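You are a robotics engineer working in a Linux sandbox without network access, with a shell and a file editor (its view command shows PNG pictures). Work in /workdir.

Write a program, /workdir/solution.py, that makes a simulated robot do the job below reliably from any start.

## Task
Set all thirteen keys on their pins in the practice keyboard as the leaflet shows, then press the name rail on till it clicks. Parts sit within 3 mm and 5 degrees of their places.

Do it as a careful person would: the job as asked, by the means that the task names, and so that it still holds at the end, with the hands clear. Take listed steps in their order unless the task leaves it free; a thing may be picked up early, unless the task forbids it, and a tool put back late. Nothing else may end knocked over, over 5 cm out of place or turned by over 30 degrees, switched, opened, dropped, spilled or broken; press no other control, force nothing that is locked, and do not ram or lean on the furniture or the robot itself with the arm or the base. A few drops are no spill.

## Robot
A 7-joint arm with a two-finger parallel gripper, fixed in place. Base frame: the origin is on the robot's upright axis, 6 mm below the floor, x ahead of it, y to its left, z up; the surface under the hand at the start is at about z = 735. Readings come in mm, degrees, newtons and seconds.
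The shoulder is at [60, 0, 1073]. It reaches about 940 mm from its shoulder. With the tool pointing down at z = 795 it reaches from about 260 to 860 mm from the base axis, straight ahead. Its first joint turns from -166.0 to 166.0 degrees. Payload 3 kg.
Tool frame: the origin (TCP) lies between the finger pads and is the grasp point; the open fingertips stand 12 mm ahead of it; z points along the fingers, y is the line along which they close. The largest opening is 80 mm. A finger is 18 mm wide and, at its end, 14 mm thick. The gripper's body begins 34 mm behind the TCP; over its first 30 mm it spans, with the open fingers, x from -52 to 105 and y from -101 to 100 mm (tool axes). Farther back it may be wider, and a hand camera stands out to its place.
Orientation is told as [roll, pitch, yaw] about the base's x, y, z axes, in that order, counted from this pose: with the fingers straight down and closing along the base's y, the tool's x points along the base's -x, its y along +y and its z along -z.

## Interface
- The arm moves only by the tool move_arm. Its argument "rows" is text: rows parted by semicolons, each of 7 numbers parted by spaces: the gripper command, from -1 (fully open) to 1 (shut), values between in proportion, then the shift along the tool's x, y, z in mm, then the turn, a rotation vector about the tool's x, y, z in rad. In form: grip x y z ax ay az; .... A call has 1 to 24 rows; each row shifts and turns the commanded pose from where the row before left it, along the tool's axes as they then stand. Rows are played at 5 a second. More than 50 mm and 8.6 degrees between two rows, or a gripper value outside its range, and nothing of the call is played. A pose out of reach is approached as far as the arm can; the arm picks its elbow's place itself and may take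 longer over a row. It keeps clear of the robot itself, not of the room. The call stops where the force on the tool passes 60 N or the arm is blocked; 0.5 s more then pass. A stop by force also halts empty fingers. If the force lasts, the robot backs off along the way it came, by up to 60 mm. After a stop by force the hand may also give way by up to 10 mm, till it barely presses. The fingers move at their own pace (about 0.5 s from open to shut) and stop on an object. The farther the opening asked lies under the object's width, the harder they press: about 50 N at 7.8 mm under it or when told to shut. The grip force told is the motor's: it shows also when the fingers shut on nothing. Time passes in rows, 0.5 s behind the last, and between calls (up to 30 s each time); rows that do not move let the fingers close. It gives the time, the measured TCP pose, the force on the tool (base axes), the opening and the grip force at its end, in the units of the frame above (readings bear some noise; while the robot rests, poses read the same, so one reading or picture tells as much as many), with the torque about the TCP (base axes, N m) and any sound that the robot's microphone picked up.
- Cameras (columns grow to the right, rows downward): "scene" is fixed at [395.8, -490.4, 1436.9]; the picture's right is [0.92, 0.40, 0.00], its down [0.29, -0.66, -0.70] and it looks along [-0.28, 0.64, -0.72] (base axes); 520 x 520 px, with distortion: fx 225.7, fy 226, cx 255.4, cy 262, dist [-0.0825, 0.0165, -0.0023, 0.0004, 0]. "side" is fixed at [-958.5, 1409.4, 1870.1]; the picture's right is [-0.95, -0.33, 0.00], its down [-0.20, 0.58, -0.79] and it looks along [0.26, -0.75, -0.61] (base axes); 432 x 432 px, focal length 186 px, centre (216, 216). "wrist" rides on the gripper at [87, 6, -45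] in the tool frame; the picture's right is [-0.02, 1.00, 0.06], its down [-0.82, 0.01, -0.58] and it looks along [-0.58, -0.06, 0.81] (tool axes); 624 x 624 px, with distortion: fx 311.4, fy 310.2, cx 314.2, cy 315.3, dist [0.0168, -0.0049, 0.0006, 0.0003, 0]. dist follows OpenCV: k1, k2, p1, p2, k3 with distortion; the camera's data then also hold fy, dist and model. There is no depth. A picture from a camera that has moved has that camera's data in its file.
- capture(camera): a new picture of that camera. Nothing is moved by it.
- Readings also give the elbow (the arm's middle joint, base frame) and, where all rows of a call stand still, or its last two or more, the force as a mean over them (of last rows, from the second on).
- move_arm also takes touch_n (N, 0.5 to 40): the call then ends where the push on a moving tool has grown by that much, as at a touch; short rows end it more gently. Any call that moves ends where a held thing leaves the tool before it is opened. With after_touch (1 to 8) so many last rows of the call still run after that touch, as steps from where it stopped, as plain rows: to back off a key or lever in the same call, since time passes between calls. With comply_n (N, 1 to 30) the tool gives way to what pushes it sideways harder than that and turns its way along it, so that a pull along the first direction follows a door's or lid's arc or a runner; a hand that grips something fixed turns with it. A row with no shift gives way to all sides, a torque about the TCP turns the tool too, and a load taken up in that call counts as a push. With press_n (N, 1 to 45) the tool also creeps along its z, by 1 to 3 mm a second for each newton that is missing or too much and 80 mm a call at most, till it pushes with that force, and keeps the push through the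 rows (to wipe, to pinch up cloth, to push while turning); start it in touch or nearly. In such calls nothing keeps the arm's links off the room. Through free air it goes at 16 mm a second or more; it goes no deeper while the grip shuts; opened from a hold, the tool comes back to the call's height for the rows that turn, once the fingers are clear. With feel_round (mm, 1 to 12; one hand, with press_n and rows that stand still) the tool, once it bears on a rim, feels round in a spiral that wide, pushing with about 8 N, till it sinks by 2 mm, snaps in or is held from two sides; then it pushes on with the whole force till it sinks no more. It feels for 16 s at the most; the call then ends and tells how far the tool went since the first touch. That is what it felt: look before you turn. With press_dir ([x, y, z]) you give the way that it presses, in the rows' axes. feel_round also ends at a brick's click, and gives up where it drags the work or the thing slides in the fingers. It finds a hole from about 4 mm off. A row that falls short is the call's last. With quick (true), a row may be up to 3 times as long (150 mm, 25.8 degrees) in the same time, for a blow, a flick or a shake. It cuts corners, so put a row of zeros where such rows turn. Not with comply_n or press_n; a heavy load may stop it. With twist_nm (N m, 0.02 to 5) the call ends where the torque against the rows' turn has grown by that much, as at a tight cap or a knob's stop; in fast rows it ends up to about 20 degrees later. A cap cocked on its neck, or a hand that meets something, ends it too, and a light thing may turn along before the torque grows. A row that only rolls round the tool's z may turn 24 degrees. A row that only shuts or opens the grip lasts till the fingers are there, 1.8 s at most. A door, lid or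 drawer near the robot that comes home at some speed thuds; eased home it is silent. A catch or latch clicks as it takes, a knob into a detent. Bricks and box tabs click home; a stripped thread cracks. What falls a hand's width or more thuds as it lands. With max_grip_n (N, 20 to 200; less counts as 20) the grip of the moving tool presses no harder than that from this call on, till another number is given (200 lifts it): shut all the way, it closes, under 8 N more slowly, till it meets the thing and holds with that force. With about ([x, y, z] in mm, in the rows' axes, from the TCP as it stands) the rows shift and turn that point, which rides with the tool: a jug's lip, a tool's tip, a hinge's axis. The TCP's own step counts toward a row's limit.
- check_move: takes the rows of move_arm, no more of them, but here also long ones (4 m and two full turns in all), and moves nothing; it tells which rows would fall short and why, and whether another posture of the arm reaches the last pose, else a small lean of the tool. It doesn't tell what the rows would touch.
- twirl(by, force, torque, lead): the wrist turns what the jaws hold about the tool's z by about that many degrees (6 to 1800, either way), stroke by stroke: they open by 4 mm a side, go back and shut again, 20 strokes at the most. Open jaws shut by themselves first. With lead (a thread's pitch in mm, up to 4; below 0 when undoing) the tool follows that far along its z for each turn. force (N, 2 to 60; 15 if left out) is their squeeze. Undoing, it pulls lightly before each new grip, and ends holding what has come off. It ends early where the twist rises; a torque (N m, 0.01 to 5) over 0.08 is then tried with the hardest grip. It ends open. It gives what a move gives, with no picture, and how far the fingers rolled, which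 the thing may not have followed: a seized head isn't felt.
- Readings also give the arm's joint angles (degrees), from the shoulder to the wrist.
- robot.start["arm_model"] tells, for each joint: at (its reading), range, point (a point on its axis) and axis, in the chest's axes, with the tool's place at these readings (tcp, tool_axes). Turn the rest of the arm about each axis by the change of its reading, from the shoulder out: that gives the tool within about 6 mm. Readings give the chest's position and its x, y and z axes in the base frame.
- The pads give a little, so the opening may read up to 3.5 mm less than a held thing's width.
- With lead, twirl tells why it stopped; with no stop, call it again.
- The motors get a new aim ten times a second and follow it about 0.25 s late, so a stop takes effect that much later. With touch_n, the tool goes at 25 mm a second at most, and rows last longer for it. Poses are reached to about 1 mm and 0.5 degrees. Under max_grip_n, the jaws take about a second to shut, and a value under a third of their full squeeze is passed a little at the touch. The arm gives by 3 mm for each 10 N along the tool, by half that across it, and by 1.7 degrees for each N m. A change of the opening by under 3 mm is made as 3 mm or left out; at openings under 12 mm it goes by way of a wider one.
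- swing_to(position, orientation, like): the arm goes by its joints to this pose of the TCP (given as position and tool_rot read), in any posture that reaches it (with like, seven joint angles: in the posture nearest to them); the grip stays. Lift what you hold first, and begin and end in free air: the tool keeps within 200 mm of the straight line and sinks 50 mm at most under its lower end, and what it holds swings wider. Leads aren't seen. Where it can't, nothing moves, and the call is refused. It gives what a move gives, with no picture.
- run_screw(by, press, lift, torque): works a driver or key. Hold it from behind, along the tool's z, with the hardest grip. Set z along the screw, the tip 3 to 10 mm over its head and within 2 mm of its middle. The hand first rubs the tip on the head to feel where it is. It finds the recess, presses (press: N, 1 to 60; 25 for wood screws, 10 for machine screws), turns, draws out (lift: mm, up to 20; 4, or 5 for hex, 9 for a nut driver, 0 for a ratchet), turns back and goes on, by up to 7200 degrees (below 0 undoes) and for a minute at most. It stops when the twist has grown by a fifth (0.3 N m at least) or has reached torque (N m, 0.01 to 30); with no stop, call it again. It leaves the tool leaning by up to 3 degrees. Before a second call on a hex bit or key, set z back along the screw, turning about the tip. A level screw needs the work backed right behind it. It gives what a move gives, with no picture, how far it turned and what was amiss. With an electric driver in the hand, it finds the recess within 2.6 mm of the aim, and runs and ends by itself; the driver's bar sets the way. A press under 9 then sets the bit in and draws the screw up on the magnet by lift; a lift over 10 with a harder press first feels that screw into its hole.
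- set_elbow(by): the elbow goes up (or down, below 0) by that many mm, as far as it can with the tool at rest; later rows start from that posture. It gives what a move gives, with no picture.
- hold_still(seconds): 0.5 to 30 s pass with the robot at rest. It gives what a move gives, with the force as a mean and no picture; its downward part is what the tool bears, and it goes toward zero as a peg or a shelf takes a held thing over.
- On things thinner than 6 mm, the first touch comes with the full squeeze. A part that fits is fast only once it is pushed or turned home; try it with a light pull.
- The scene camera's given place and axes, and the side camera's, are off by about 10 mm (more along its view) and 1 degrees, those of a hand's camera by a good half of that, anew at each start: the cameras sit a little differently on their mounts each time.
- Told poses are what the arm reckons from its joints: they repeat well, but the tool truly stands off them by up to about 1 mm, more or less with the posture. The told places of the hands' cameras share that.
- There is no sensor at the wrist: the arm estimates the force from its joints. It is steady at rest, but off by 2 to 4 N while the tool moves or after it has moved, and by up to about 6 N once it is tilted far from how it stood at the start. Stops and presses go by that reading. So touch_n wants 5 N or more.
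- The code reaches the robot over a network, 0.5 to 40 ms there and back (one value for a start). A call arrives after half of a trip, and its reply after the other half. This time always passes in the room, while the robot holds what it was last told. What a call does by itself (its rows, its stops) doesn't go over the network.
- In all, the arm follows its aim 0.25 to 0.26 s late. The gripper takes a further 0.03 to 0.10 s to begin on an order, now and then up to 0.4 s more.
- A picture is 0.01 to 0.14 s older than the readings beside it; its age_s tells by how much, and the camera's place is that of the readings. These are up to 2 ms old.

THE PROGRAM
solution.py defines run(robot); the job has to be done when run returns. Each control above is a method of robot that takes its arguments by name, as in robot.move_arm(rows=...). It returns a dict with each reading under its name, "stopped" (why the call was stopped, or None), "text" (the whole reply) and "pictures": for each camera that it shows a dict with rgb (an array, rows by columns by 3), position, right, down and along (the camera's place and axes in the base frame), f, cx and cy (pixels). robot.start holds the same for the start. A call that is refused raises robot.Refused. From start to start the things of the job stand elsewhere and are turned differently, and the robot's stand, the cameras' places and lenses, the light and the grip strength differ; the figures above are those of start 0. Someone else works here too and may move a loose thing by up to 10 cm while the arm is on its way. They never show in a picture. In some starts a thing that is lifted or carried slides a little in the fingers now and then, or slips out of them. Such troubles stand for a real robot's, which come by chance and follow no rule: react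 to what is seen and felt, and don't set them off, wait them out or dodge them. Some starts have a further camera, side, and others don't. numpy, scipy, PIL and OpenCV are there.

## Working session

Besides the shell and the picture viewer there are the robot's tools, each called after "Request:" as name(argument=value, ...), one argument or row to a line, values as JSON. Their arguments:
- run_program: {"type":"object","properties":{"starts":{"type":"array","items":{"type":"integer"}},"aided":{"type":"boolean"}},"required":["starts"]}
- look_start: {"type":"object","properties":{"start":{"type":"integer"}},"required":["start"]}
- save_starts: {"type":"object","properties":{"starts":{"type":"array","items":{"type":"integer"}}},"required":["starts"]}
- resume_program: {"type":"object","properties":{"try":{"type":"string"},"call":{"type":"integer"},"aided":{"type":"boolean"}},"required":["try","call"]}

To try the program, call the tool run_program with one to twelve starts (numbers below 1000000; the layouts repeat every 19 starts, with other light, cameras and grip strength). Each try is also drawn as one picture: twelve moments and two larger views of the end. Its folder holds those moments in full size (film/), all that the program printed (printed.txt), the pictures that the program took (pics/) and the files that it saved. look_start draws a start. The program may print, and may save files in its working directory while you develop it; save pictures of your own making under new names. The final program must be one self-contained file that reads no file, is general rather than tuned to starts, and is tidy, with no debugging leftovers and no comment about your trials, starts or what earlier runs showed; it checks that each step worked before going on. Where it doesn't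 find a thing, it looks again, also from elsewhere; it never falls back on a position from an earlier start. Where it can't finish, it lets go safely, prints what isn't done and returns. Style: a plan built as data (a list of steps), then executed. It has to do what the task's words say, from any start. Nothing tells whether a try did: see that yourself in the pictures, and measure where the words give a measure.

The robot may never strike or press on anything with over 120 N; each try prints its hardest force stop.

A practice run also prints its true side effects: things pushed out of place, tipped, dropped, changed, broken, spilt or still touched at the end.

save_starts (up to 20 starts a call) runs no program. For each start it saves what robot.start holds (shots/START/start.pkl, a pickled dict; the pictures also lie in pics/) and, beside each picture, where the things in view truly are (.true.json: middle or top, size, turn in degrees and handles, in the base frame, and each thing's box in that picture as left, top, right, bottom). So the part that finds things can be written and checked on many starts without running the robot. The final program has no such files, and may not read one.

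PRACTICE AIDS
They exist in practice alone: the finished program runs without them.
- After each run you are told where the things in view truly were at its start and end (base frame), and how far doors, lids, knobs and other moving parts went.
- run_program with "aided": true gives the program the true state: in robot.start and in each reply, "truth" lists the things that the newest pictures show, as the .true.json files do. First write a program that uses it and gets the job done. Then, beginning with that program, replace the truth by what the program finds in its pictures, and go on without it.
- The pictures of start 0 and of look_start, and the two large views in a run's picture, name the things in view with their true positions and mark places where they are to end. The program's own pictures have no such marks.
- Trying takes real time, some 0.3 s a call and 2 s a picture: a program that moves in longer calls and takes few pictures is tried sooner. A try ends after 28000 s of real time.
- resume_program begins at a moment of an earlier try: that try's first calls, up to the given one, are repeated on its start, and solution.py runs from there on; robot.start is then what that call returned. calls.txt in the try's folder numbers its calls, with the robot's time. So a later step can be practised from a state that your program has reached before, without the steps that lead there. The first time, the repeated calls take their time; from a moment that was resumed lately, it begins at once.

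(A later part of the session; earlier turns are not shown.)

```bash
cd /workdir && cat src/g_arm.py src/h_eye.py
```

```text
# ---------------------------------------------------------------- the arm

PLAY = np.array([0.8, 0.8, 0.5, 0.3, 0.3, 0.3])  # how far the tool wanders in the slack of the joints


class Setback(Exception):
    """A step did not go as planned."""


class Arm:
    """Moves the tool by poses in the base frame."""

    def __init__(self, robot):
        self.robot, self.state, self.model = robot, robot.start, robot.start["arm_model"]
        self.chest = np.array(self.state["chest position"], float)
        self.shoulder = self.chest + self.model["point"][0]
        self.aim, self.asked, self.clicked = self.pose, 80.0, False
        self.hub = self.aim[:3, 3]  # a place over the table with room all round

    @property
    def pose(self):
        axes = Rotation.from_euler("xyz", self.state["tool_rot"], degrees=True).as_matrix()
        return pose(axes, self.state["position"]) @ POINTING_DOWN

    @property
    def opening(self):
        return float(self.state["opening"])

    @property
    def force(self):
        return np.array(self.state.get("mean force", self.state["force"]), float)

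    def to_polar(self, T):
        """A pose as bearing, radius and height round the first joint, spin, and two of lean."""
        out = T[:3, 3] - self.shoulder
        axes = (turn(z=-heading(out)) @ T)[:3, :3]
        lean = unit(np.cross(-UP, axes[:, 2])) * angle_between(-UP, axes[:, 2])
        spin = wrap(heading(-turn(*-lean)[:3, :3] @ axes[:, 0]) - 45) + 45
        return np.array([heading(out), np.hypot(*out[:2]), T[2, 3], spin, *lean[:2]])

    def from_polar(self, polar):
        bearing, radius, height, spin, *lean = polar
        return (shift(*self.shoulder[:2], height) @ turn(z=bearing) @ shift(radius)
                @ turn(*lean) @ turn(z=spin) @ POINTING_DOWN)

    def stretch(self, T):
        """About how far the wrist is from the shoulder at this pose."""
        flange = apply(T, [0, 0, -207]) - self.shoulder
        side = unit(np.cross(UP, flange))
        return float(np.linalg.norm(flange + 88 * unit(np.cross(side, T[:3, 2]))))

    def eased(self, T, spare=0):
        """This pose, moved towards or away from the robot till it is in reach with so much to spare."""
        bearing, radius, *rest = self.to_polar(T)
        radius = max(radius, 130 + 207 * T[:3, 2] @ turn(z=bearing)[:3, 0])
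        for _ in range(25):
            T = self.from_polar([bearing, radius, *rest])
            stretch = self.stretch(T)
            excess = stretch - np.clip(stretch, 200 + spare, 713 - spare)
            if abs(excess) < 0.5:
                break
            radius -= excess
        return T

    def _forward(self, joints):
        T, points, axes = pose(place=self.chest), [], []
        for angle, at, point, axis in zip(joints, *(self.model[key] for key in ("at", "point", "axis"))):
            points.append(apply(T, point))
            axes.append(T[:3, :3] @ axis)
            R = turn(*(angle - at) * np.array(axis))[:3, :3]
            T = T @ pose(R, point - R @ point)
        T = T @ pose(np.transpose(self.model["tool_axes"]), self.model["tcp"])
        return T, np.r_[np.radians(np.cross(axes, T[:3, 3] - points)).T, 4 * np.transpose(axes)]

    def posture(self, T):
        """Joint angles, elbow up and clear of the joints' ends, that reach this pose, or None."""
        bearing, _, _, spin, _, _ = self.to_polar(T)
        if not (195 < self.stretch(T) < 714 and -112 < spin < 203):
            return None
        low, high = np.transpose(self.model["range"]) + np.outer([1, -1], [5, 5, 120, 2, 50, 6, 5])
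        joints = np.array([bearing, 20, 0, 120, 0, 40, -spin])
        for count in range(40):
            now, rates = self._forward(joints)
            miss = np.r_[T[:3, 3] - now[:3, 3], 4 * twist_of(T @ inverse(now))[3:]]
            if np.linalg.norm(miss) < 1:
                return joints
            ease = np.array([1, 1, 0.05 if count < 12 else 1, 1, 1, 1, 1])[:, None] * rates.T
            change = ease @ np.linalg.solve(rates @ ease + 0.05 * np.eye(6), miss)
            joints = np.clip(joints + change * min(1, 25 / np.abs(change).max()), low, high)
        return None

    def reaches(self, *poses):
        return all(self.posture(T) is not None for T in poses)

    def play(self, poses, rest=0, **options):
        """Goes through the poses, one a row. Gives False where the arm stopped before the last."""
        poses = list(poses)
        poses += [poses[-1] if poses else self.aim] * rest
        for first in range(0, len(poses), 24):
            rows = []
            for T in poses[first:first + 24]:
                change = twist_of(inverse(self.aim) @ T)
                row = [1 - self.asked / 40, *change[:3], *np.radians(change[3:])]
                rows.append(" ".join(f"{value:.5f}" for value in row))
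                self.aim = T
            self.state = self.robot.move_arm(rows="; ".join(rows), **options)
            self.clicked |= bool(re.search("heard:.*(snap|click)", self.state["text"]))
            if self.state["stopped"] or "out of reach" in self.state["text"]:
                self.aim = self.pose
                return False
        return True

    @staticmethod
    def steps(path, pace):
        """Cuts a path, a pose for each number from 0 to 1, into rows of at most this length."""
        count = 1
        while True:
            poses = [path(k / count) for k in range(count + 1)]
            changes = np.array([twist_of(inverse(a) @ b) for a, b in zip(poses, poses[1:])])
            excess = max(np.linalg.norm(changes[:, :3], axis=1).max() / pace,
                         np.linalg.norm(changes[:, 3:], axis=1).max() / 8)
            if excess <= 1:
                return poses[1:] if excess > 1e-4 else []
            if count > 400:
                raise Setback("no smooth way to a pose")
            count = max(count + 1, int(count * excess))

    def straight(self, start, goal, pace=40):
        change = twist_of(inverse(start) @ goal)
        return self.steps(lambda share: start @ twist(share * change), pace)

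    def crossing(self, start, goal, pace=45):
        """Rows that turn the tool the way that its last joint allows, nearing the hub while it turns."""
        a, b = self.to_polar(start), self.to_polar(goal)

        def path(share):
            polar, place = a + share * (b - a), (start + share * (goal - start))[:2, 3]
            inwards = self.hub[:2] - place
            detour = np.sin(np.pi * share) * min(abs(b[3] - a[3]), 120) / 2
            out = place + detour * inwards / max(np.linalg.norm(inwards), 100) - self.shoulder[:2]
            polar[:2] = heading(out), np.hypot(*out)
            return self.eased(self.from_polar(polar))

        return self.steps(path, pace)

    def go(self, rows, rest=1):
        """Plays rows through free air, and learns from where the tool comes to rest."""
        if not self.play(rows, rest):
            raise Setback(f"the arm stopped: {self.state['stopped'] or 'out of reach'}")
        miss = twist_of(inverse(self.aim) @ self.pose)
        self.aim = self.aim @ twist(miss - 0.7 * np.clip(miss, -PLAY, PLAY))

    def slide(self, goal, pace=40, rest=1):
        self.go(self.straight(self.aim, goal, pace), rest)

    def travel(self, goal, height, pace=45):
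        """Rises to this height, goes over to above the goal and sinks onto it."""
        start, end = (self.eased(raised(T, max(height - T[2, 3], 0))) for T in (self.aim, goal))
        self.go(self.straight(self.aim, start, pace) + self.crossing(start, end, pace))
        self.straighten_elbow()
        self.slide(goal, pace)

    def feel(self, *goals, pace=4, touch=6):
        """Creeps through these poses. Gives False where it touched something before the last."""
        rows = [row for a, b in zip([self.aim, *goals], goals) for row in self.straight(a, b, pace)]
        return self.play(rows, rest=1, touch_n=touch)

    def set_opening(self, opening):
        self.asked = float(np.clip(opening, 0, 80))
        self.play([], rest=1)

    def straighten_elbow(self):
        """Brings the elbow back up, bit by bit, where it has wandered sideways."""
        now, wanted = np.array(self.state["joint angles"]), self.posture(self.aim)
        if wanted is None or abs(wanted[2] - now[2]) < 10:
            return
        angles = Rotation.from_matrix((self.aim @ POINTING_DOWN)[:3, :3]).as_euler("xyz", degrees=True)
        for like in np.linspace(now, wanted, 2 + int(np.abs(wanted - now).max() / 30))[1:]:
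            try:
                self.state = self.robot.swing_to(position=self.aim[:3, 3].tolist(),
                                                 orientation=angles.tolist(), like=like.tolist())
            except self.robot.Refused:
                break
            if self.state["stopped"]:
                self.aim = self.pose
                raise Setback(f"the arm stopped: {self.state['stopped']}")
        self.go([])


# ---------------------------------------------------------------- the wrist camera

TABLE_GUESS = 735.0
CALIBRATION_VIEWS = [  # the camera's place in the frame, the way it faces, the tool's pitch and roll
    ((0, -175, 230), 90, 0, 0), ((130, -130, 220), 140, 0, 0), ((160, -20, 230), 185, 0, 0),
    ((70, 60, 260), 240, 10, 0), ((0, -50, 260), 90, 30, 0), ((-130, -130, 220), 40, 0, 0),
    ((-130, -30, 250), 0, 10, 0), ((-70, -150, 250), 90, 5, 20), ((70, -150, 250), 90, 5, -20),
    ((0, -250, 190), 90, -18, 0)]


class Eye:
    """Takes pictures with the wrist camera, from where they are wanted."""

    def __init__(self, arm):
        self.arm, self.mount = arm, Mount()
        picture = arm.robot.start["pictures"]["wrist"]
        self.told = inverse(arm.pose) @ View(picture, self.mount).told

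    @property
    def on_tool(self):
        return self.told @ self.mount.error

    def shoot(self):
        view = View(self.arm.robot.capture(camera="wrist")["pictures"]["wrist"], self.mount)
        view.tool = view.told @ inverse(self.told)
        view.covers = [Body("hand", hand_shape(self.arm.opening), view.tool)]
        return view

    def tool_pose(self, place, facing, pitch, roll=0.0):
        """The tool's pose that has the camera at this place, or as near to it as is in easy reach."""
        T = turn(z=facing) @ turn(x=roll) @ turn(y=pitch) @ POINTING_DOWN
        return self.arm.eased(pose(place=place - apply(T, self.on_tool[:3, 3])) @ T, 20)

    def shoot_from(self, T, height):
        self.arm.travel(T, height)
        return self.shoot()

    def look(self, place, target, height):
        """A picture of the target from about this place, with little turning of the hand."""
        spin, options = self.arm.to_polar(self.arm.aim)[3], []
        for facing, pitch in itertools.product(range(0, 360, 15), (0, 12, 24)):
            T = self.tool_pose(place, facing, pitch)
            camera = T @ self.on_tool
            aside = angle_between(camera[:3, :3] @ [0, -0.15, 1], target - camera[:3, 3])
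            cost = (max(aside, 10) + 0.3 * pitch + 0.3 * np.linalg.norm(camera[:3, 3] - place)
                    + 0.1 * abs(self.arm.to_polar(T)[3] - spin))
            options.append((cost, T))
        for _, T in sorted(options, key=lambda option: option[0]):
            if self.arm.reaches(T):
                return self.shoot_from(T, height)
        raise Setback("no pose to look from")

    def search_frame(self, shape, level, fitted=()):
        """Looks down from high up, farther and farther round the robot, till the frame shows."""
        bearing = self.arm.to_polar(self.arm.aim)[0]
        for radius, aside in itertools.product((450, 600), (0, 35, -35, 70, -70, 110, -110)):
            polar = [np.clip(bearing + aside, -130, 130), radius, level + 330, 0, 0, 15]
            view = self.shoot_from(self.arm.from_polar(polar), level + 250)
            frame = find_frame(view, shape, level + DOT_ROW_Z, fitted)
            if frame:
                shrink = (level - view.eye[2]) / (frame.place[2] - view.eye[2])
                place = view.eye + shrink * (frame.place - view.eye)
                return pose(place=place) @ turn(z=heading(frame.T[:, 0]))
        raise Setback("the key frame is not to be seen")

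    def calibrate(self):
        """Finds how the camera truly sits from views all round the frame.

        Gives the frame's pose, the kit's scale and the views.
        """
        shape, level = frame_shape(1.0), TABLE_GUESS + BOARD_THICKNESS
        for _ in range(3):
            about, views, frames = self.search_frame(shape, level), [], []
            for place, facing, pitch, roll in CALIBRATION_VIEWS:
                T = self.tool_pose(apply(about, place), heading(about[:, 0]) + facing, pitch, roll)
                if self.arm.reaches(T):
                    view = self.shoot_from(T, level + 140)
                    frame = find_frame(view, shape, level + DOT_ROW_Z)
                    if frame:
                        views.append(view)
                        frames.append(frame)
            if len(views) >= 6:
                error, T, scale, misses = solve_mount(views, frames)
                if (misses < 1.5).sum() >= max(6, len(views) - 1) and misses[-1] < 3:
                    self.mount.error = error
                    return T, scale, views
        raise Setback("the views of the key frame do not agree")
```

```bash
cd /workdir && cat src/e_find.py src/i_scene.py
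```

```text
# ---------------------------------------------------------------- finding loose parts

CELL = np.array([1.5, 2.0, 2.0])
SURE = 0.42
LIGHT_PAINTS = ("ivory", "wood")
POSTURES = [turn(z=flip) @ turn(y=roll) for flip in (0, 180) for roll in (0, 90, 180, -90)]


def kind_of(name):
    return "natural" if name in NATURALS else name


class Sighting:
    """A view without the known bodies, and the long straight edges that are left in it."""

    def __init__(self, view, known):
        self.view, size = view, view.image.shape[1::-1]
        grid = lattice(*(np.arange(1.5, count, 4) for count in size))
        clear = view.sees(view.eye + 2000 * view.rays(grid), known).reshape(-1, (size[1] + 2) // 4).T
        clear = cv2.erode(cv2.resize(clear.astype(np.uint8), size), np.ones((7, 7))) > 0
        self.matrix = np.r_[np.c_[np.diag(view.focal), view.centre], [[0, 0, 1]]]
        self.image = cv2.undistort(np.where(clear[..., None], view.image, np.float32("nan")), self.matrix, view.lens)
        logs = (105 * np.log(1 + view.image / 25)).astype(np.uint8)
        found = [cv2.createLineSegmentDetector().detect(logs[:, :, channel].copy())[0] for channel in (0, 1)]
        ends = np.concatenate([np.zeros((1, 1, 4))] + [f for f in found if f is not None]).reshape(-1, 2, 2)
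        column, row = np.clip(ends.mean(1), 0, np.subtract(size, 1)).astype(int).T
        keep = (np.linalg.norm(ends[:, 0] - ends[:, 1], axis=1) > 0.11 * view.focal[0]) & clear[row, column]
        self.rays = view.rays(ends).reshape(-1, 2, 3)[keep]
        self.normals, self.middles = unit(np.cross(self.rays[:, 0], self.rays[:, 1])), unit(self.rays.sum(1))

    def confirms(self, lines):
        """Which lines in space, each given by its two ends, lie on one of the edges."""
        ends = unit(lines - self.view.eye)
        on = (np.abs(ends @ self.normals.T) < 0.005).all(1)
        within = unit(ends.sum(1)) @ self.middles.T > (self.middles * self.rays[:, 0]).sum(1)
        return (on & within).any(1)

    def layers(self, origin, counts):
        """The colours that the picture gives to a block of cells, by z, y and x."""
        P = self.matrix @ (inverse(self.view.T) @ origin)[:3] * [*CELL, 1]
        return np.array([cv2.warpPerspective(self.image, np.c_[P[:, :2], P[:, 3] + k * P[:, 2]], tuple(counts[:2]),
                                             flags=cv2.INTER_LINEAR | cv2.WARP_INVERSE_MAP, borderValue=(np.nan,) * 3)
                         for k in range(counts[2])])


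def lines_in_space(sightings, level):
    """Straight edges near the table that several views agree on, the surest first, each with an eye."""
    found = []
    for own in sightings:
        lines, sources = [np.zeros((0, 2, 3))], [np.zeros(0, int)]
        for other in sightings:
            depths = (other.normals @ (other.view.eye - own.view.eye)) / (own.rays @ other.normals.T + 1e-9)
            heights = own.view.eye[2] + depths * own.rays[:, :, 2:] - level
            i, j = np.nonzero(((heights > -4) & (heights < 110) & (depths > 0) & (depths < 560)).all(1)
                              & (np.abs(own.normals @ other.normals.T) < 0.985))
            lines.append(own.view.eye + depths[i, :, j][..., None] * own.rays[i])
            sources.append(i)
        lines, sources = np.concatenate(lines), np.concatenate(sources)
        lengths = np.linalg.norm(lines[:, 1] - lines[:, 0], axis=1)
        slopes = np.abs(lines[:, 1, 2] - lines[:, 0, 2]) / lengths
        keep = (lengths > 40) & (lengths < 255) & (slopes < 0.5)
        lines, sources, lengths, slopes = lines[keep], sources[keep], lengths[keep], slopes[keep]
        votes = sum(other.confirms(lines) for other in sightings)
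        worth = (votes + lengths / 150 - np.minimum(20 * slopes, 1)
                 - np.minimum(np.abs(lines[:, :, 2].mean(1) - level - 22) / 25, 1))
        for source in np.unique(sources[votes > 1]):
            best = np.where((sources == source) & (votes > 1), worth, -9).argmax()
            found.append((worth[best], lines[best], own.view.eye))
    return [entry[1:] for entry in sorted(found, key=lambda entry: -entry[0])]


def evidence(sightings, origin, counts, grey):
    """For each cell of a block, how much it looks like an edge along y, an edge along x, and light."""
    total, seen = 0, 0
    for sighting in sightings:
        colours = sighting.layers(origin, counts)
        bright = colours @ np.float32([1 / 3] * 3)
        marks = []
        for axis in (2, 1):
            change = np.roll(colours, 1, axis) - np.roll(colours, -1, axis)
            contrast = (change * change) @ np.float32([1, 1, 1]) / (17 + bright) ** 2
            marks.append(contrast / (contrast + 0.06))
        marks = np.array([*marks, np.tanh(3 * np.log((bright + 1) / np.float32(grey)))])
        valid = np.isfinite(marks)
        total, seen = total + np.where(valid, marks, 0), seen + valid.astype(np.float32)
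    return total / np.maximum(seen, 2)


@functools.lru_cache(None)
def stencil(shape, posture):
    """What the shape, lying so, asks of a block's evidence: rows of (mark, z, y, x), and weights."""
    body = Body("", shape, POSTURES[posture])
    places, ways, _ = shape.edges(12)
    places, ways = apply(body.T, places), np.abs(ways @ body.T[:3, :3].T)
    upper = (body.distance(places + UP) > 0.5) & ~body.hides(1000 * UP, places + UP) & (ways[:, 2] < 0.1)
    places, crosswise = places[upper], (ways[upper, 0] > ways[upper, 1]).astype(int)
    weights = np.array([0.55, 0.45])[crosswise] / np.bincount(crosswise)[crosswise]
    faces, lightness = upper_faces(body, 40)
    cells = np.round((np.r_[places, faces] - body.corners.min(0)) / CELL).astype(int)
    return (np.c_[np.r_[crosswise, np.full(len(faces), 2)], cells[:, ::-1]],
            np.r_[weights, 0.15 * lightness / len(faces)])


def upper_faces(body, step):
    """Points along the middle of the faces that lie uppermost, with 1 for light paint, -1 for dark."""
    up = np.argmax(np.abs(body.T[2, :3]) * [1, 0, 1])
    points, lightness = [], []
    for paint, low, high in zip(body.shape.paints, body.shape.low, body.shape.high):
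        for y in spaced(max(low[1], body.shape.least[1] + 28), min(high[1], body.shape.most[1] - 20), step):
            point = np.array([low[0] + high[0], 2 * y, low[2] + high[2]]) / 2
            point[up] = high[up] if body.T[2, up] > 0 else low[up]
            points.append(point)
            lightness.append(1 if paint in LIGHT_PAINTS else -1)
    return apply(body.T, points), np.array(lightness)


def guesses_along(line, sightings, shapes, grey):
    """The ways for a part to have this line as an edge, each with a score, the likeliest first."""
    along, length = unit(line[1] - line[0]), np.linalg.norm(line[1] - line[0])
    across = unit(np.cross(along, UP))
    half = np.ceil([42, 256 - length / 2, 42] / CELL).astype(int)
    origin = pose(np.c_[across, along, np.cross(across, along)], line.mean(0)) @ shift(*-half * CELL)
    counts, play = 2 * half - [0, 0, 5], np.round([4, 10 - length / 2, 5] / CELL).astype(int)
    marks, guesses = evidence(sightings, origin, counts, grey), []
    for (name, shape), posture in itertools.product(shapes.items(), range(len(POSTURES))):
        cells, weights = stencil(shape, posture)
        size = cells[:, :0:-1].max(0)
        first = np.maximum(half - size - play, 0)
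        wide, long, high = np.minimum(half + play + 1, counts - size) - first
        if long > 0 and (name != "rail" or posture < 2):
            scores = sum(np.float32(weight) * marks[mark, z:z + high, y:y + long, x:x + wide]
                         for (mark, z, y, x), weight in zip(cells + [0, *first[::-1]], weights))
            corner = CELL * (first + np.unravel_index(scores.argmax(), scores.shape)[::-1])
            lying = Body(name, shape, POSTURES[posture])
            guesses.append((scores.max(), lying.at(origin @ shift(*corner - lying.corners.min(0)) @ lying.T)))
    return sorted(guesses, key=lambda guess: -guess[0])


def judge(body, views, others):
    """How surely, from 0 to 1, the pictures show the body, and how much of them it explains."""
    places, ways, _ = body.shape.edges(4)
    long = np.abs(ways[:, 1]) > 0.999
    places, ways = apply(body.T, places), ways @ body.T[:3, :3].T
    hits, looks = np.zeros(len(places)), np.zeros(len(places))
    for view in views:
        seen = view.sees(places, [body, *others])
        if seen.any():
            slack = np.maximum(0.5 * view.focal[0] / np.linalg.norm(places[seen] - view.eye, axis=1), 1)
            gaps, clear = view.nearest_edges(*view.edge_normals(places[seen], ways[seen]), 2 * slack)
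            hits[seen] += clear * np.exp(-0.5 * (gaps / slack) ** 2)
            looks[seen] += 1
    shares = [hits[group].sum() / (looks[group].sum() + 0.1 * group.sum()) for group in (long, ~long)]
    return float(np.sqrt(np.prod(shares))), float((hits - 0.25 * looks) @ np.where(long, 1, 3))


def best_fit(guesses, views, others, reaches, doubt):
    """Fits each guess to the views. Gives the one that explains most of them, and how sure that is."""
    fits = [fit(guess, views, others, reaches, doubt, 3)[0] for guess in guesses]
    sureness, _, body = max(((*judge(body, views, others), body) for body in fits), key=lambda f: f[1])
    return body, sureness


def find_in_fingers(held, view, others):
    """Finds a held part, last known at this pose on the tool, that may have slid or turned since.

    Gives it with its pose on the tool now, and how sure that is.
    """
    pads = shift(z=FINGERTIP - 3)
    doubt = (1, 4, 3, 3, 0.7, 0.5) if abs(held.T[1, 0]) > 0.5 else (3, 4, 1, 0.5, 0.7, 3)
    best = (-np.inf, held, 0.0)
    for x, z, tilt in itertools.product(range(-15, 16, 5), (0, 2.5), range(-24, 25, 4)):
        guess = held.at(view.tool @ pads @ shift(x, 0, z) @ turn(y=tilt) @ inverse(pads) @ held.T)
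        part = fit(guess, [view], (), (3, 2, 1.5, 1, 0.7, 0.5, 0.4)[2 * (x == z == tilt == 0):], doubt, 3)[0]
        found = part.at(inverse(view.tool) @ part.T)
        slide = twist_of(inverse(pads) @ found.T @ inverse(held.T) @ pads)
        if found.distance(lattice([-6, 6], [0], [FINGERTIP - 1])).min() < 0 and slide[2] > -8:
            sureness, explained = judge(part, [view], others)
            worth = explained * (1 - min(0.05 * np.linalg.norm(slide[[0, 2, 4]]), 0.2))
            best = max(best, (worth, found, sureness), key=lambda entry: entry[0])
    return best[1:]


def find_parts(sightings, known, shapes, wanted, level, grey):
    """Looks for loose parts of the wanted kinds; grey lies between the light paints and the dark.

    Naturals come back under the name of a key of like outline.
    """
    views, wanted = [sighting.view for sighting in sightings], list(wanted)
    found, tried = [], []
    for line, eye in lines_in_space(sightings, level):
        middle = line.mean(0)
        if not wanted or len(tried) > 20 + 6 * len(views):
            break
        if any(part.hides(eye, np.array([2 * middle - eye]), grown=5)[0] for part in found):
            continue
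        if any(body.distance(line).max() < 3 for body in known):
            continue
        if any(np.abs(np.cross(line - old[0], unit(old[1] - old[0]))).max() < 8
               and np.linalg.norm(middle - old.mean(0)) < 60 for old in tried):
            continue
        tried.append(line)
        outlines = {name: shapes[name] for name in ("C", "D", "E", "high C", "sharp", "rail")}
        near = nearest_views(views, middle)
        guesses = guesses_along(line, [s for s in sightings if s.view in near], outlines, grey)
        guesses = [part for score, part in guesses[:7] if score > max(0.6, guesses[0][0] - 0.12)]
        fits = [fit(part, near, known + found, (3, 2, 1.5, 1), (3, 3, 3, 2, 8, 2))[0] for part in guesses
                if part.corners[:, 2].min() > level - BOARD_THICKNESS - 5]
        verdicts = [(*judge(part, near, known + found), part) for part in fits]
        if verdicts:
            sureness, _, part = max(verdicts, key=lambda verdict: verdict[1])
            if sureness > SURE and kind_of(part.name) in wanted and not overlaps(part, known + found):
                wanted.remove(kind_of(part.name))
                found.append(part)
    return found


def overlaps(part, others):
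    return any(other.distance(part.core()).min() < 0 for other in others)


def nearest_views(views, place, count=6):
    return sorted((view for view in views if view.frames(view.project(place), -60)),
                  key=lambda view: np.linalg.norm(view.eye - place))[:count]


def name_costs(key, views, others, shapes):
    """How badly each natural's outline and dot colour suit this key."""
    views = nearest_views(views, key.place)
    explained = np.array([judge(fit(Body(name, shapes[name], key.T), views, others, (2, 1), (2,) * 6)[0],
                                views, others)[1] for name in NATURALS])
    costs = 5 * (1 - explained / max(explained.max(), 1))
    _, middle, radius = key.shape.discs[0]
    ring = [middle + 0.72 * radius * turn(z=angle)[:3, 0] for angle in range(0, 360, 30)]
    points = apply(key.T, [middle + [0, 2.3 * radius, 0], *ring])
    tints = [hues(view.colours(points)) for view in views
             if view.sees(points, others).all() and unit(view.eye - points[0]) @ key.T[:3, 2] > 0.25]
    if tints:
        tint = np.median([tint[1:] - tint[0] for tint in tints], axis=(0, 1))
        costs += np.minimum([angle_between(tint, hue) / 40 for hue in hues(DOT_COLOURS)], 2)
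    return costs


def rail_uprightness(rail, views, others):
    """Above 0 where the name stands above the rail's middle and the holes are on its underside."""
    half, votes = rail.shape.most, 0.0
    for view, side in itertools.product(views, (-1, 1)):
        towards = unit(view.eye - rail.place) @ rail.T[:3, :3]
        weights = np.maximum(side * towards - 0.25, 0) * 300 / np.linalg.norm(view.eye - rail.place)
        heights = np.linspace(-0.65, 0.65, 27)
        name = apply(rail.T, half * lattice([1.01 * side], np.linspace(-0.5, 0.5, 60), heights))
        if weights[0] > 0 and view.sees(name, others).all():
            profile = np.log(view.colours(name)[:, 1] + 25).reshape(60, -1).mean(0)
            votes += weights[0] * 2 * np.mean(profile * np.sign(heights))
        spots = apply(rail.T, half * lattice([0], [-0.913, 0.913, -0.83, 0.83], [1.01 * side]))
        if weights[2] > 0 and view.sees(spots, others).all():
            logs = np.log(view.colours(spots).mean(1) + 25)
            votes -= weights[2] * side * (np.mean(logs[2:] - logs[:2]) - 0.08)
    return votes


# ---------------------------------------------------------------- what lies where

SURVEY = [(-130, -230), (-330, -200), (-480, -60), (-340, 20), (-200, -20),
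          (200, -20), (340, 20), (480, -60), (330, -200), (130, -230)]
WIDER_SURVEY = [(100, -60), (260, -90), (420, -130), (600, 0), (540, -240), (280, -330), (0, -330),
                (-280, -330), (-540, -240), (-600, 0), (-420, -130), (-260, -90), (-100, -60), (0, 30)]
ON_THE_BOARD = (4, 4, 0.5, 0.1, 0.1, 1.5)


def levelled(T):
    return pose(place=T[:3, 3]) @ turn(z=heading(T[:, 0]))


class Bench:
    """What the robot knows of the frame, the loose parts and the fitted ones."""

    def __init__(self, eye):
        self.eye = eye
        T, self.scale, views = eye.calibrate()
        self.frame = Body("frame", frame_shape(self.scale), levelled(T))
        self.layout, self.level, self.shapes = self.frame.T, T[2, 3], part_shapes(self.scale)
        self.loose, self.fitted, self.name_costs = [], {}, {}
        eye.arm.hub = apply(T, [0, -30, 0])
        floor = apply(T, self.scale * lattice([-40, 0, 40], [60, 70], [21]))
        self.grey = 1.05 * np.median(np.concatenate(
            [view.colours(floor).mean(1)[view.sees(floor, [self.frame])] for view in views]))

    @property
    def keyboard(self):
        return [self.frame] + [part.at(self.frame.T @ part.T) for part in self.fitted.values()]

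    def others(self, part=None):
        return self.keyboard + [other for other in self.loose if other is not part]

    @property
    def ceiling(self):
        return max(body.corners[:, 2].max() for body in self.others())

    def seat(self, place):
        return self.frame.T @ seat_of(place, self.scale)

    def in_frame(self, part):
        return (np.abs(apply(inverse(self.frame.T), part.core())) < self.frame.shape.most + [0, 0, 99]).all(1).any()

    def missing(self):
        """The kinds of the parts whose whereabouts are not known."""
        known = collections.Counter(kind_of(body.name) for body in self.others())
        return list((collections.Counter(natural=8, sharp=5, rail=1) - known).elements())

    def look(self, x, y, target, height=300):
        """A picture of the target from above this point of the layout."""
        place = apply(self.layout, [x, y, max(height, self.ceiling - self.level + 150)])
        return self.eye.look(place, target, self.ceiling + 90)

    def track_frame(self, view, held=()):
        """Fits the frame anew. Gives False where the view does not show it about where it was."""
        whole = Body("keyboard", joined([self.frame.at(np.eye(4)), *self.fitted.values()]), self.frame.T)
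        whole, share = fit(whole, [view], held, (3, 2, 1.5, 1, 0.7, 0.7), ON_THE_BOARD)
        if share > 0.55:
            self.frame = self.frame.at(levelled(whole.T @ shift(z=35)) @ shift(z=-35))
        return share > 0.55

    def find_frame_again(self):
        self.frame = self.frame.at(self.eye.search_frame(self.frame.shape, self.level, self.fitted.values()))
        x, y, _ = apply(inverse(self.layout), self.frame.place)
        if not self.track_frame(self.look(x, y - 170, self.frame.place, 240)):
            raise Setback("the key frame is not to be made out")

    def track(self, part, views):
        """Fits a loose part anew, or forgets it and gives False where the views do not show it."""
        level = np.abs(part.T[2, :3])
        doubt = np.r_[4 - 3.3 * level, 0.4 + 2 * level] if len(views) == 1 else FREE
        body = fit(part, views, self.others(part), doubt=doubt)[0]
        if judge(body, views, self.others(part))[0] < SURE:
            self.loose.remove(part)
            return False
        part.T = body.T
        return True

    def take_stock(self, views):
        """Checks the known parts against the views, and looks in them for the missing ones."""
        for part in list(self.loose):
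            showing = [view for view in nearest_views(views, part.place)
                       if view.sees(part.core(), self.others(part)).mean() > 0.8]
            if len(showing) > 1:
                self.track(part, showing)
        for blanked in (self.others, list):
            if self.missing():
                sightings = [Sighting(view, blanked()) for view in views]
                found = find_parts(sightings, self.others(), self.shapes, self.missing(), self.level, self.grey)
                self.loose += found
                self.identify(found, views)

    def identify(self, parts, views):
        """Tells which side of the rail is its top, and which natural is which."""
        for part in parts:
            if part.name == "rail" and rail_uprightness(part, views, self.others(part)) < 0:
                part.T = part.T @ turn(y=180)
            if part.name in NATURALS:
                self.name_costs[part] = name_costs(part, views, self.others(part), self.shapes)
        keys = [part for part in self.loose if part.name in NATURALS]
        free = [number for number, name in enumerate(NATURALS) if name not in self.fitted]
        if keys:
            for i, j in zip(*linear_sum_assignment([self.name_costs[key][free] for key in keys])):
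                keys[i].name, keys[i].shape = NATURALS[free[j]], self.shapes[NATURALS[free[j]]]

    def survey(self, points=SURVEY):
        self.take_stock([self.look(x, y, apply(self.layout, [x, 0.4 * y, 0])) for x, y in points])

    def search_round(self, place):
        x, y, _ = apply(inverse(self.layout), place)
        target = apply(self.layout, [x, y, 10])
        self.take_stock([self.look(x + aside, min(y + back, 40), target, 270)
                         for aside, back in ((-130, 40), (-100, -130), (0, -40), (100, -130), (130, 40))])

    def bare_board(self):
        """Gives a function that tells how far points are from anything but the bare board."""
        xs, ys = np.arange(-560, 560, 4.0), np.arange(-320, 240, 4.0)
        grid = lattice(xs, ys, [0])
        points, back = apply(self.layout, grid), inverse(self.layout)
        views = [self.look(x, -130, apply(self.layout, [x, -30, 0]), 330) for x in (-280, 280)]
        seen = np.array([view.sees(points, self.others()) for view in views])
        tints = np.array([cv2.blur(hues(view.colours(points)).reshape(len(xs), -1, 2), (3, 3)) for view in views])
        tints = tints.reshape(len(views), -1, 2)
        board = np.median(tints[seen & (np.abs(grid) < [350, 110, 1]).all(1)], axis=0)
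        bare = (seen & (np.linalg.norm(tints - board, axis=2) < 0.11)).any(0).reshape(len(xs), -1)
        room = 4 * cv2.distanceTransform(np.pad(bare[1:-1, 1:-1], 1).astype(np.uint8), cv2.DIST_L2, 3)

        def room_at(places):
            i, j, _ = np.round((apply(back, places) - grid[0]) / 4).astype(int).T
            return room[np.clip(i, 0, len(xs) - 1), np.clip(j, 0, len(ys) - 1)]

        return room_at
```

```bash
cd /workdir && cat src/c_view.py src/d_fit.py; cat dev/lib.py dev/dbg.py dev/dbg2.py dev/log.sh dev/build.sh dev/resume.py
```

```text
# ---------------------------------------------------------------- pictures

def read_image(image, pixels):
    """The image's values at pixel places, given in an array of any shape."""
    flat = pixels.reshape(-1, 2).astype(np.float32)
    rows = np.resize(flat, (len(flat) // 256 + 1, 256, 2))
    values = cv2.remap(image, rows, None, cv2.INTER_LINEAR, borderMode=cv2.BORDER_REPLICATE)
    return values.reshape(-1, 3)[:len(flat)].reshape(*pixels.shape[:-1], 3)


class Mount:
    """How a camera truly sits against its told pose."""

    def __init__(self):
        self.error = np.eye(4)


class View:
    """A picture with its camera. covers are the bodies at the hand that block the view."""

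    def __init__(self, picture, mount, tool=None, covers=()):
        axes = np.c_[picture["right"], picture["down"], picture["along"]]
        self.told = pose(Rotation.from_matrix(axes).as_matrix(), picture["position"])
        self.mount, self.tool, self.covers = mount, tool, list(covers)
        self.focal = np.array([picture["f"], picture.get("fy", picture["f"])], float)
        self.centre = np.array([picture["cx"], picture["cy"]], float) - 0.5
        self.lens = np.array(picture.get("dist", np.zeros(5)), float)
        self.image = np.asarray(picture["rgb"], np.float32)

    @property
    def T(self):
        return self.told @ self.mount.error

    @property
    def eye(self):
        return self.T[:3, 3]

    def project(self, points):
        local = apply(inverse(self.T), points)
        depth = np.maximum(local[..., 2], 1e-3)
        x, y = np.clip(local[..., 0] / depth, -2, 2), np.clip(local[..., 1] / depth, -2, 2)
        k1, k2, p1, p2, k3 = self.lens[:5]
        r = np.minimum(x * x + y * y, 4)
        gain = 1 + r * (k1 + r * (k2 + r * k3))
        bent = np.stack([x * gain + 2 * p1 * x * y + p2 * (r + 2 * x * x),
                         y * gain + 2 * p2 * x * y + p1 * (r + 2 * y * y)], -1)
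        return bent * self.focal + self.centre

    def rays(self, pixels):
        bent = (np.reshape(pixels, (-1, 1, 2)) - self.centre) / self.focal
        flat = cv2.undistortPoints(bent, np.eye(3), self.lens)[:, 0]
        return unit(np.c_[flat, np.ones(len(flat))]) @ self.T[:3, :3].T

    def frames(self, pixels, border=4):
        return ((pixels > border) & (pixels < np.array(self.image.shape[1::-1]) - 1 - border)).all(-1)

    def sees(self, points, bodies=()):
        """Which points lie in the picture, hidden neither by the hand nor by these bodies."""
        seen, eye = self.frames(self.project(points)), self.eye
        for body in self.covers:
            seen[seen] = ~body.hides(eye, points[seen], grown=1.5)
        for body in bodies:
            seen[seen] = ~body.hides(eye, points[seen])
        return seen

    def colours(self, points):
        return read_image(self.image, self.project(points))

    def edge_normals(self, places, ways):
        pixels = self.project(places)
        along = unit(self.project(places + 0.5 * ways) - pixels)
        return pixels, along[..., ::-1] * [-1, 1]

    def nearest_edges(self, pixels, normals, reach):
        """For each pixel the way along its normal to a clear edge, and how clear that is (0 to 1)."""
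        steps = np.arange(-np.ceil(reach.max()) - 2, np.ceil(reach.max()) + 2.1, 0.5)
        line = pixels[:, None] + steps[:, None] * normals[:, None]
        side = (normals[:, ::-1] * [-1, 1])[:, None]
        profile = sum(read_image(self.image, line + k * side) for k in (-2, -1, 0, 1, 2)) / 5
        slope = profile[:, 4:] + profile[:, 3:-1] - profile[:, 1:-3] - profile[:, :-4]
        slope, steps = np.linalg.norm(slope, axis=2), steps[3:-3]
        before, peak, after = slope[:, :-2], slope[:, 1:-1], slope[:, 2:]
        contrast = peak / (30 + np.linalg.norm(profile[:, 3:-3], axis=2))
        clear = contrast ** 2 / (contrast ** 2 + 0.2 ** 2) * ((peak >= before) & (peak > after))
        near = np.maximum(1 - (steps / (reach[:, None] + 0.5)) ** 2, 0)
        pick = np.arange(len(pixels)), (clear * contrast ** 0.3 * near ** 2).argmax(1)
        fine = 0.25 * (after - before)[pick] / np.maximum((2 * peak - before - after)[pick], 1e-6)
        return steps[pick[1]] + np.clip(fine, -0.25, 0.25), clear[pick] * (near[pick] > 0)


# ---------------------------------------------------------------- fitting bodies to pictures

FREE = (10, 10, 10, 10, 10, 10)


def edge_matches(body, views, others, reach, step):
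    """For the body's visible edge points: pixels per unit of its twist, pixels to go, clearness."""
    places, ways, _ = body.shape.edges(step)
    places, ways = apply(body.T, places), ways @ body.T[:3, :3].T
    found = [(np.zeros((0, 6)), np.zeros(0), np.zeros(0))]
    for view in views:
        seen = view.sees(places, [body, *others])
        if seen.any():
            points = places[seen]
            pixels, normals = view.edge_normals(points, ways[seen])
            nudged = view.project(points + 0.1 * body.T[:3, :3].T[:, None])
            gain = 10 * ((nudged - pixels) * normals).sum(2).T
            lever = np.radians(np.cross(apply(inverse(body.T), points), gain))
            span = np.clip(reach * np.linalg.norm(gain, axis=1), 1.5, 30)
            found.append((np.c_[gain, lever], *view.nearest_edges(pixels, normals, span)))
    return [np.concatenate(column) for column in zip(*found)]


def fit(body, views, others=(), reaches=(4, 3, 2, 1.5, 1), doubt=FREE, step=5):
    """Moves the body onto the pictures' edges; doubt is how unsure its pose is, as a twist.

    Gives the moved body and the share of its visible edges that the pictures confirm.
    """
    first, firmness, share = body.T, 1 / np.square(doubt, dtype=float), 0.0
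    for reach in reaches:
        rates, gaps, clear = edge_matches(body, views, others, reach, step)
        if len(gaps) < 12:
            return body, 0.0
        slack = np.maximum(0.4 * reach * np.linalg.norm(rates[:, :3], axis=1), 0.5)
        pull, change = firmness * twist_of(inverse(body.T) @ first), np.zeros(6)
        for _ in range(4):
            weights = 0.3 * clear / (1 + ((gaps - rates @ change) / slack) ** 2) / slack ** 2
            change = np.linalg.solve(rates.T @ (weights[:, None] * rates) + np.diag(firmness),
                                     rates.T @ (weights * gaps) + pull)
        body = body.at(body.T @ twist(change))
        share = float(np.mean(clear * (np.abs(gaps - rates @ change) < 2 * slack)))
    return body, share


def hues(colours):
    """Colours as two numbers that do not depend on the brightness."""
    logs = np.log(np.asarray(colours, float) + 25)
    return logs @ np.array([[0.707, 0.408], [-0.707, 0.408], [0.0, -0.816]])


def find_frame(view, shape, level, fitted=()):
    """Finds the frame by its row of coloured dots, which lies at about this level.

    fitted are the parts in it, with poses in the frame. Gives the frame, or None.
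    """
    dots = np.array([middle for _, middle, _ in shape.discs])
    pitch, grid = dots[1, 0] - dots[0, 0], np.arange(-640, 640, 2.0)
    plane = np.c_[lattice(grid, grid) + view.eye[:2], np.full(len(grid) ** 2, level)]
    pixels = view.project(plane)
    flat = (read_image(view.image, pixels) * view.frames(pixels)[:, None]).reshape(len(grid), -1, 3)
    tint = flat - 0.7 * flat.mean(2, keepdims=True)
    blob = np.linalg.norm(cv2.GaussianBlur(tint, None, 2) - cv2.GaussianBlur(tint, None, 4), axis=2)
    peaks = np.flatnonzero((blob == cv2.dilate(blob, np.ones((7, 7)))) & (blob > 3))
    spots = plane[peaks[np.argsort(-blob.flat[peaks])[:400]]]
    apart = np.linalg.norm(spots[:, None] - spots, axis=2) / (4 * pitch)
    i, j = np.nonzero((apart > 0.82) & (apart < 1.2))
    if len(i) == 0:
        return None
    strides = np.tile((spots[j] - spots[i]) / 4, (4, 1))
    middles = np.tile(spots[i], (4, 1)) + strides * np.repeat([0.5, 1.5, 2.5, 3.5], len(i))[:, None]
    ring = np.array([[4.5, 0, 0], [-4.5, 0, 0], [0, 4.5, 0], [0, -4.5, 0]])
    rows = middles[:, None] + strides[:, None] * (np.arange(8) - 3.5)[:, None]
    seen, wanted = hues(view.colours(rows[:, :, None] + ring).mean(2)), hues(DOT_COLOURS)
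    seen, wanted = (seen - seen.mean(1, keepdims=True)).reshape(-1, 16), (wanted - wanted.mean(0)).ravel()
    likeness = seen @ unit(wanted) / np.hypot(np.linalg.norm(seen, axis=1), 0.3)
    best, best_share = None, 0.42
    for k in np.argsort(-likeness)[:8]:
        if likeness[k] > 0.6 and best_share < 0.55:
            middle = view.eye + (middles[k] - view.eye) * pitch / np.linalg.norm(strides[k])
            T = pose(place=middle) @ turn(z=heading(strides[k])) @ shift(*-dots.mean(0))
            frame, share = fit(Body("frame", shape, T), [view], [part.at(T @ part.T) for part in fitted],
                               (6, 5, 4, 3, 2, 1.5, 1, 1), (10, 10, 10, 1, 1, 5))
            if share > best_share:
                best, best_share = frame, share
    return best


def solve_mount(views, frames):
    """From the unscaled frame as found in each view: the mount's error, the frame's pose, its
    scale, and by how much each view disagrees."""
    marks = lattice([-80, 80], [-120, 40], [30])
    seen = [apply(inverse(view.T) @ frame.T, marks) for view, frame in zip(views, frames)]

    def misses(x):
        wanted = apply(frames[0].T @ twist(x[6:12]), x[12] * marks)
        return np.array([apply(view.told @ twist(x[:6]), x[12] * points) - wanted
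                         for view, points in zip(views, seen)])

    x = least_squares(lambda x: np.r_[misses(x).ravel(), 0.05 * x[:3], 0.5 * x[3:6]],
                      np.r_[np.zeros(12), 1.0], loss="soft_l1", f_scale=0.5).x
    return twist(x[:6]), frames[0].T @ twist(x[6:12]), x[12], np.linalg.norm(misses(x), axis=2).mean(1)
import pickle,sys,glob,time,json
sys.path.insert(0,'/workdir/dev')
for f in sorted(glob.glob('/workdir/src/*.py')): exec(compile(open(f).read(),f,'exec'))
from survey2 import truth
np.set_printoptions(suppress=True,precision=2,linewidth=170)
def overlay(v,bodies,k=2,step=2,flip=True,col=(255,255,0),gam=.7,others=()):
    im=cv2.resize((255*(v.image[:,:,::-1]/255)**gam).astype('u1'),None,fx=k,fy=k,interpolation=cv2.INTER_CUBIC)
    for b in bodies:
        P=apply(b.T,b.shape.edges(step)[0]);P=P[v.sees(P,list(bodies)+list(others))]
        for u in v.project(P):
            x,y=((u+.5)*k-.5).round().astype(int);im[y,x]=col
    return np.ascontiguousarray(im[::-1,::-1] if flip else im)
def tool_of(d): return pose(Rotation.from_euler('xyz',d['tool_rot'],degrees=True).as_matrix(),d['position'])@POINTING_DOWN
def tile(ims,cols,out='/workdir/v1.png'):
    ims=list(ims)
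    while len(ims)%cols: ims.append(ims[0]*0)
    cv2.imwrite(out,np.vstack([np.hstack(ims[i:i+cols]) for i in range(0,len(ims),cols)]))
def load_view(f,mount=None):
    d=pickle.load(open(f,'rb')); v=View.__new__(View)
    m=Mount(); m.error=d['error']
    v.told=d['told'];v.mount=mount or m;v.tool=d['tool'];v.focal=d['focal'];v.centre=d['centre'];v.lens=d['lens']
    v.image=cv2.imdecode(d['png'],1).astype(np.float32);v.covers=[Body('hand',hand_shape(d['opening']),v.tool)];v.opening=d['opening']
    return v
def load_run(r):
    F,s,err,told=pickle.load(open(r+'/cal.pkl','rb')); m=Mount(); m.error=err
    return F,s,[load_view(f,m) for f in sorted(glob.glob(r+'/v*.pkl'))]
NAMES={'red':'C','orange':'D','yellow':'E','green':'F','teal':'G','blue':'A','purple':'B','wide':'high C','sharp':'sharp','name':'rail'}
def true_bodies(th,s):
    sh=part_shapes(s);out=[]
    for x in th:
        n=NAMES.get(x['name'].split()[0])
        if n:
            b=Body(n,sh[n],shift(*x['centre'])@turn(z=x['yaw']-(90 if n=='rail' else 0)));b.tilt=x['tilt'];out.append(b)
    return out
class FakeRobot:
    class Refused(Exception): pass
def load_state(f):
    d=pickle.load(open(f,'rb'))
    arm=Arm.__new__(Arm);arm.model=d['model'];arm.chest=d['chest'];arm.shoulder=arm.chest+arm.model['point'][0];arm.aim=d['aim'];arm.asked=d['asked']
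    eye=Eye.__new__(Eye);eye.arm=arm;eye.mount=Mount();eye.mount.error=d['error'];eye.told=d['told']
    b=Bench.__new__(Bench);b.eye=eye;b.scale=d['scale'];b.frame=Body('frame',frame_shape(b.scale),d['frame']);b.layout=d['layout'];b.level=d['level'];b.grey=d['grey'];b.shapes=part_shapes(b.scale)
    b.loose=[];b.name_costs={}
    for n,T,c in d['loose']:
        p=Body(n,b.shapes[n],T);b.loose.append(p);b.name_costs[p]=c
    b.fitted={k:Body(n,b.shapes[n],T) for k,(n,T) in d['fitted'].items()}
    arm.hub=apply(b.layout,[0,-30,0])
    return arm,b,d['place']
def setup(run,call,view=None):
    arm,b,place=load_state('runs/%s/s%04d.pkl'%(run,call));pl=Planner(arm,b)
    if view is not None:
        it=itertools.cycle([load_view('runs/%s/v%03d.pkl'%(run,n)) for n in (view,view+1)]);b.look=lambda *a:next(it)
    return arm,b,pl,place
def rel(b,p): return twist_of(inverse(b.frame.T)@p.T).round(1)


import pickle, time
_n = [0]
_shoot = Eye.shoot
def shoot(self):
    v = _shoot(self)
    pickle.dump(dict(told=v.told, focal=v.focal, centre=v.centre, lens=v.lens, png=cv2.imencode('.png', v.image.astype('u1'))[1], tool=v.tool, opening=self.arm.opening, error=self.mount.error, time=self.arm.state['time']), open('v%03d.pkl' % _n[0], 'wb'))
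    v.number = _n[0]; print('   [view %d]' % _n[0]); _n[0] += 1
    return v
Eye.shoot = shoot
_play = Arm.play
_known = {'stopped', 'text', 'time', 'position', 'tool_rot', 'force', 'torque', 'opening', 'gripper_force', 'joint angles', 'elbow', "joints allow a turn about the tool's z of", 'chest position', 'chest axes', 'truth', 'pictures', 'mean force'}
def play(self, poses, rest=0, **o):
    poses = list(poses); goal = poses[-1] if poses else self.aim
    r = _play(self, poses, rest, **o); l = self.state
    print('      . t%.1f n%d' % (l['time'], len(poses)), o or '', l['position'], 'err', twist_of(inverse(goal) @ self.pose).round(1).tolist(), 'F', l['force'], 'op', l['opening'], l['gripper_force'], 'J', [int(j) for j in l['joint angles']], l['stopped'] or '', {k: v for k, v in l.items() if k not in _known} or '')
    return r
Arm.play = play
np.set_printoptions(suppress=True, precision=2, linewidth=170)

def _wrap(cls, name, show):
    f = getattr(cls, name)
    def g(self, *a, **k):
        t = time.time(); r = f(self, *a, **k); x = show(self, r, *a, **k)
        if x is not None: print(name, *x, '(%.1fs)' % (time.time() - t))
        return r
    setattr(cls, name, g)
def _tw(T): return twist_of(T).round(1).tolist()
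def _cal(self, r, eye):
    pickle.dump((self.frame.T, self.scale, eye.mount.error, eye.told), open('cal.pkl', 'wb'))
    return 'mount', _tw(eye.mount.error), 'frame', _tw(self.frame.T), round(self.scale, 4), 'grey', round(self.grey)
_wrap(Bench, '__init__', _cal)
_wrap(Bench, 'take_stock', lambda s, r, v: ('missing', s.missing(), [(p.name, [int(x) for x in twist_of(inverse(s.layout) @ p.T)]) for p in s.loose]))
_wrap(Job, 'glance_at_held', lambda s, r, v: (r, twist_of(shift(z=-9) @ s.held.T @ s.move.grip.T @ shift(z=9)), 'sure %.2f' % judge(s.held.at(v.tool @ s.held.T), [v], s.bench.keyboard)[0]))
_tf = Bench.track_frame
def track_frame(self, view, held=()):
    T = self.frame.T; sh = fit(Body('', joined([self.frame.at(np.eye(4)), *self.fitted.values()]), T), [view], held, (3, 2, 1.5, 1, 0.7, 0.7), ON_THE_BOARD)[1]
    r = _tf(self, view, held); print('track_frame', r, twist_of(inverse(T) @ self.frame.T), 'share %.2f' % sh); return r
Bench.track_frame = track_frame
_tr = Bench.track
def track(self, part, views):
    T = part.T; r = _tr(self, part, views); print('track', part.name, r, twist_of(inverse(T) @ part.T), 'sure %.2f' % judge(part, views, self.others(part))[0]); return r
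Bench.track = track
_pick = Job.pick
def pick(self, m):
    print('PICK', m.part.name, 'grip', _tw(m.grip.T), 'w %.1f d %.1f cost %.1f op %.1f' % (m.grip.width, m.grip.depth, m.grip.cost, m.opening), 'polar', self.arm.to_polar(m.tool).round(), 'goal', _tw(inverse(self.bench.layout) @ m.goal))
    return _pick(self, m)
Job.pick = pick
_adv = Job.advance
def advance(self, place):
    b = self.bench
    print('ADVANCE', place, 'call', self.arm.robot.count, 'view', _n[0])
    pickle.dump(dict(frame=b.frame.T, layout=b.layout, scale=b.scale, level=b.level, grey=b.grey, loose=[(p.name, p.T, b.name_costs.get(p)) for p in b.loose], fitted={k: (p.name, p.T) for k, p in b.fitted.items()}, error=self.eye.mount.error, told=self.eye.told, place=place, aim=self.arm.aim, asked=self.arm.asked, model=self.arm.model, chest=self.arm.chest), open('s%04d.pkl' % self.arm.robot.count, 'wb'))
    return _adv(self, place)
Job.advance = advance
_wrap(Planner, 'preparing', lambda *a: ())
_se = Arm.straighten_elbow
def straighten_elbow(self):
    j = self.state['joint angles']; _se(self)
    if self.state['joint angles'] != j: print('      swing', j, self.state['joint angles'])
Arm.straighten_elbow = straighten_elbow
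_truth, _all = [], []
def _true(body):
    if not _truth: return ''
    t = min(_truth, key=lambda t: np.linalg.norm(np.array(t.get('centre', [0, 0, 0])) - body.place))
    return 'TRUE %s d %s tilt %s' % (t['name'], (np.array(t['centre']) - body.place) @ body.T[:3, :3], t.get('tilt'))
_wrap(Job, 'misfit', lambda s, r, place, part, v: (_true(part),) if _truth else None)
_wrap(Job, 'press', lambda s, r, part, y, f: (part.name, y, f, s.arm.clicked))
class _Robot:
    def __init__(self, r): self.r, self.count, self.start, self.Refused = r, 0, r.start, r.Refused
    def __getattr__(self, k):
        def f(**a):
            self.count += 1
            r = getattr(self.r, k)(**a)
            if r.get('truth'): _truth[:] = r['truth']; _all.append((self.count, _n[0], r['truth']))
            return r
        return f
_run = run
def run(robot):
    t = time.time()
    try: _run(_Robot(robot))
    except Exception:
        import traceback; print('CRASH', traceback.format_exc())
    pickle.dump(_all, open('truth.pkl', 'wb'))
    print('END real %.0f' % (time.time() - t)); print('\n' * 3000)
#!/bin/bash
# condensed log: only the unusual things
for r in "$@"; do echo "== $r"; python3 - "$r" <<'PY'
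import sys,re
L=[l.rstrip() for l in open(sys.argv[1]+'/printed.txt') if l.strip()]
blocks=[[]]
for l in L:
    if l.startswith('ADVANCE'): blocks.append([])
    blocks[-1].append(l)
key=re.compile(r'^(ADV|PICK|insert|inspect|prep|CRASH|END|Stopp|[A-G]( sharp)?:|high C:|rail:|press |__init|take_stock|Trace|  File|\w+Error|track \S+( C)? False|track_frame False|glance_at_held False)')
ok=[]
for b in blocks:
    k=[l for l in b if key.match(l)]
    t=[l.split()[0] for l in k]
    if t[:4]==['ADVANCE','PICK','insert','inspect'] and set(t[4:])<={'inspect','press','END'} and len(t) in (4,7,17):
        ok.append(k[0].split(' call')[0][8:]+('('+' '.join(x[:60] for x in k[4:])+')' if len(t)==7 else '')); continue
    if ok: print('  ok:',', '.join(ok)); ok=[]
    for l in k:
        if l.startswith('take_stock'): l=l[:l.index(']')+1]
        print(re.sub(r' +',' ',l)[:150])
if ok: print('  ok:',', '.join(ok))
PY
done
#!/bin/bash
# build.sh [extra files]: concatenates the sources into solution.py
cd /workdir; cat src/*.py "$@" > solution.py; python3 -c "import ast;ast.parse(open('solution.py').read())"
# resume.py runs/NNN_startS CALL [extra files]: builds a solution.py that goes on from that saved state
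import sys,base64,subprocess
d=base64.b64encode(open('%s/s%04d.pkl'%(sys.argv[1],int(sys.argv[2])),'rb').read()).decode()
open('/tmp/res.py','w').write('''
import base64
_d = pickle.loads(base64.b64decode("%s"))
def measure(self):
    d = _d; self.eye.mount.error = d['error']; self.arm.aim = d['aim']; self.arm.asked = d['asked']; self.arm.robot.count = %d
    b = Bench.__new__(Bench); b.eye = self.eye; b.scale = d['scale']; b.frame = Body('frame', frame_shape(b.scale), d['frame']); b.layout = d['layout']; b.level = d['level']; b.grey = d['grey']; b.shapes = part_shapes(b.scale)
    b.loose = []; b.name_costs = {}
    for n, T, c in d['loose']:
        p = Body(n, b.shapes[n], T); b.loose.append(p); b.name_costs[p] = c
    b.fitted = {k: Body(n, b.shapes[n], T) for k, (n, T) in d['fitted'].items()}
    self.arm.hub = apply(b.layout, [0, -30, 0]); self.bench = b; self.planner = Planner(self.arm, b)
Job.measure = measure
def _ei(self, arm): self.arm, self.mount, self.told = arm, Mount(), _d['told']
Eye.__init__ = _ei
_ri = _Robot.__init__
def _ri2(self, r):
    _ri(self, r); self.start = dict(r.start)
    if 'position' not in self.start: self.start = dict(r.hold_still(seconds=0.5))
    self.start['arm_model'] = _d['model']
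_Robot.__init__ = _ri2
PLAN[1:] = PLAN[PLAN.index(('seat', _d['place'])):]
'''%(d,int(sys.argv[2])))
subprocess.run(['/workdir/dev/build.sh','dev/dbg.py','dev/dbg2.py','/tmp/res.py']+sys.argv[3:])
```

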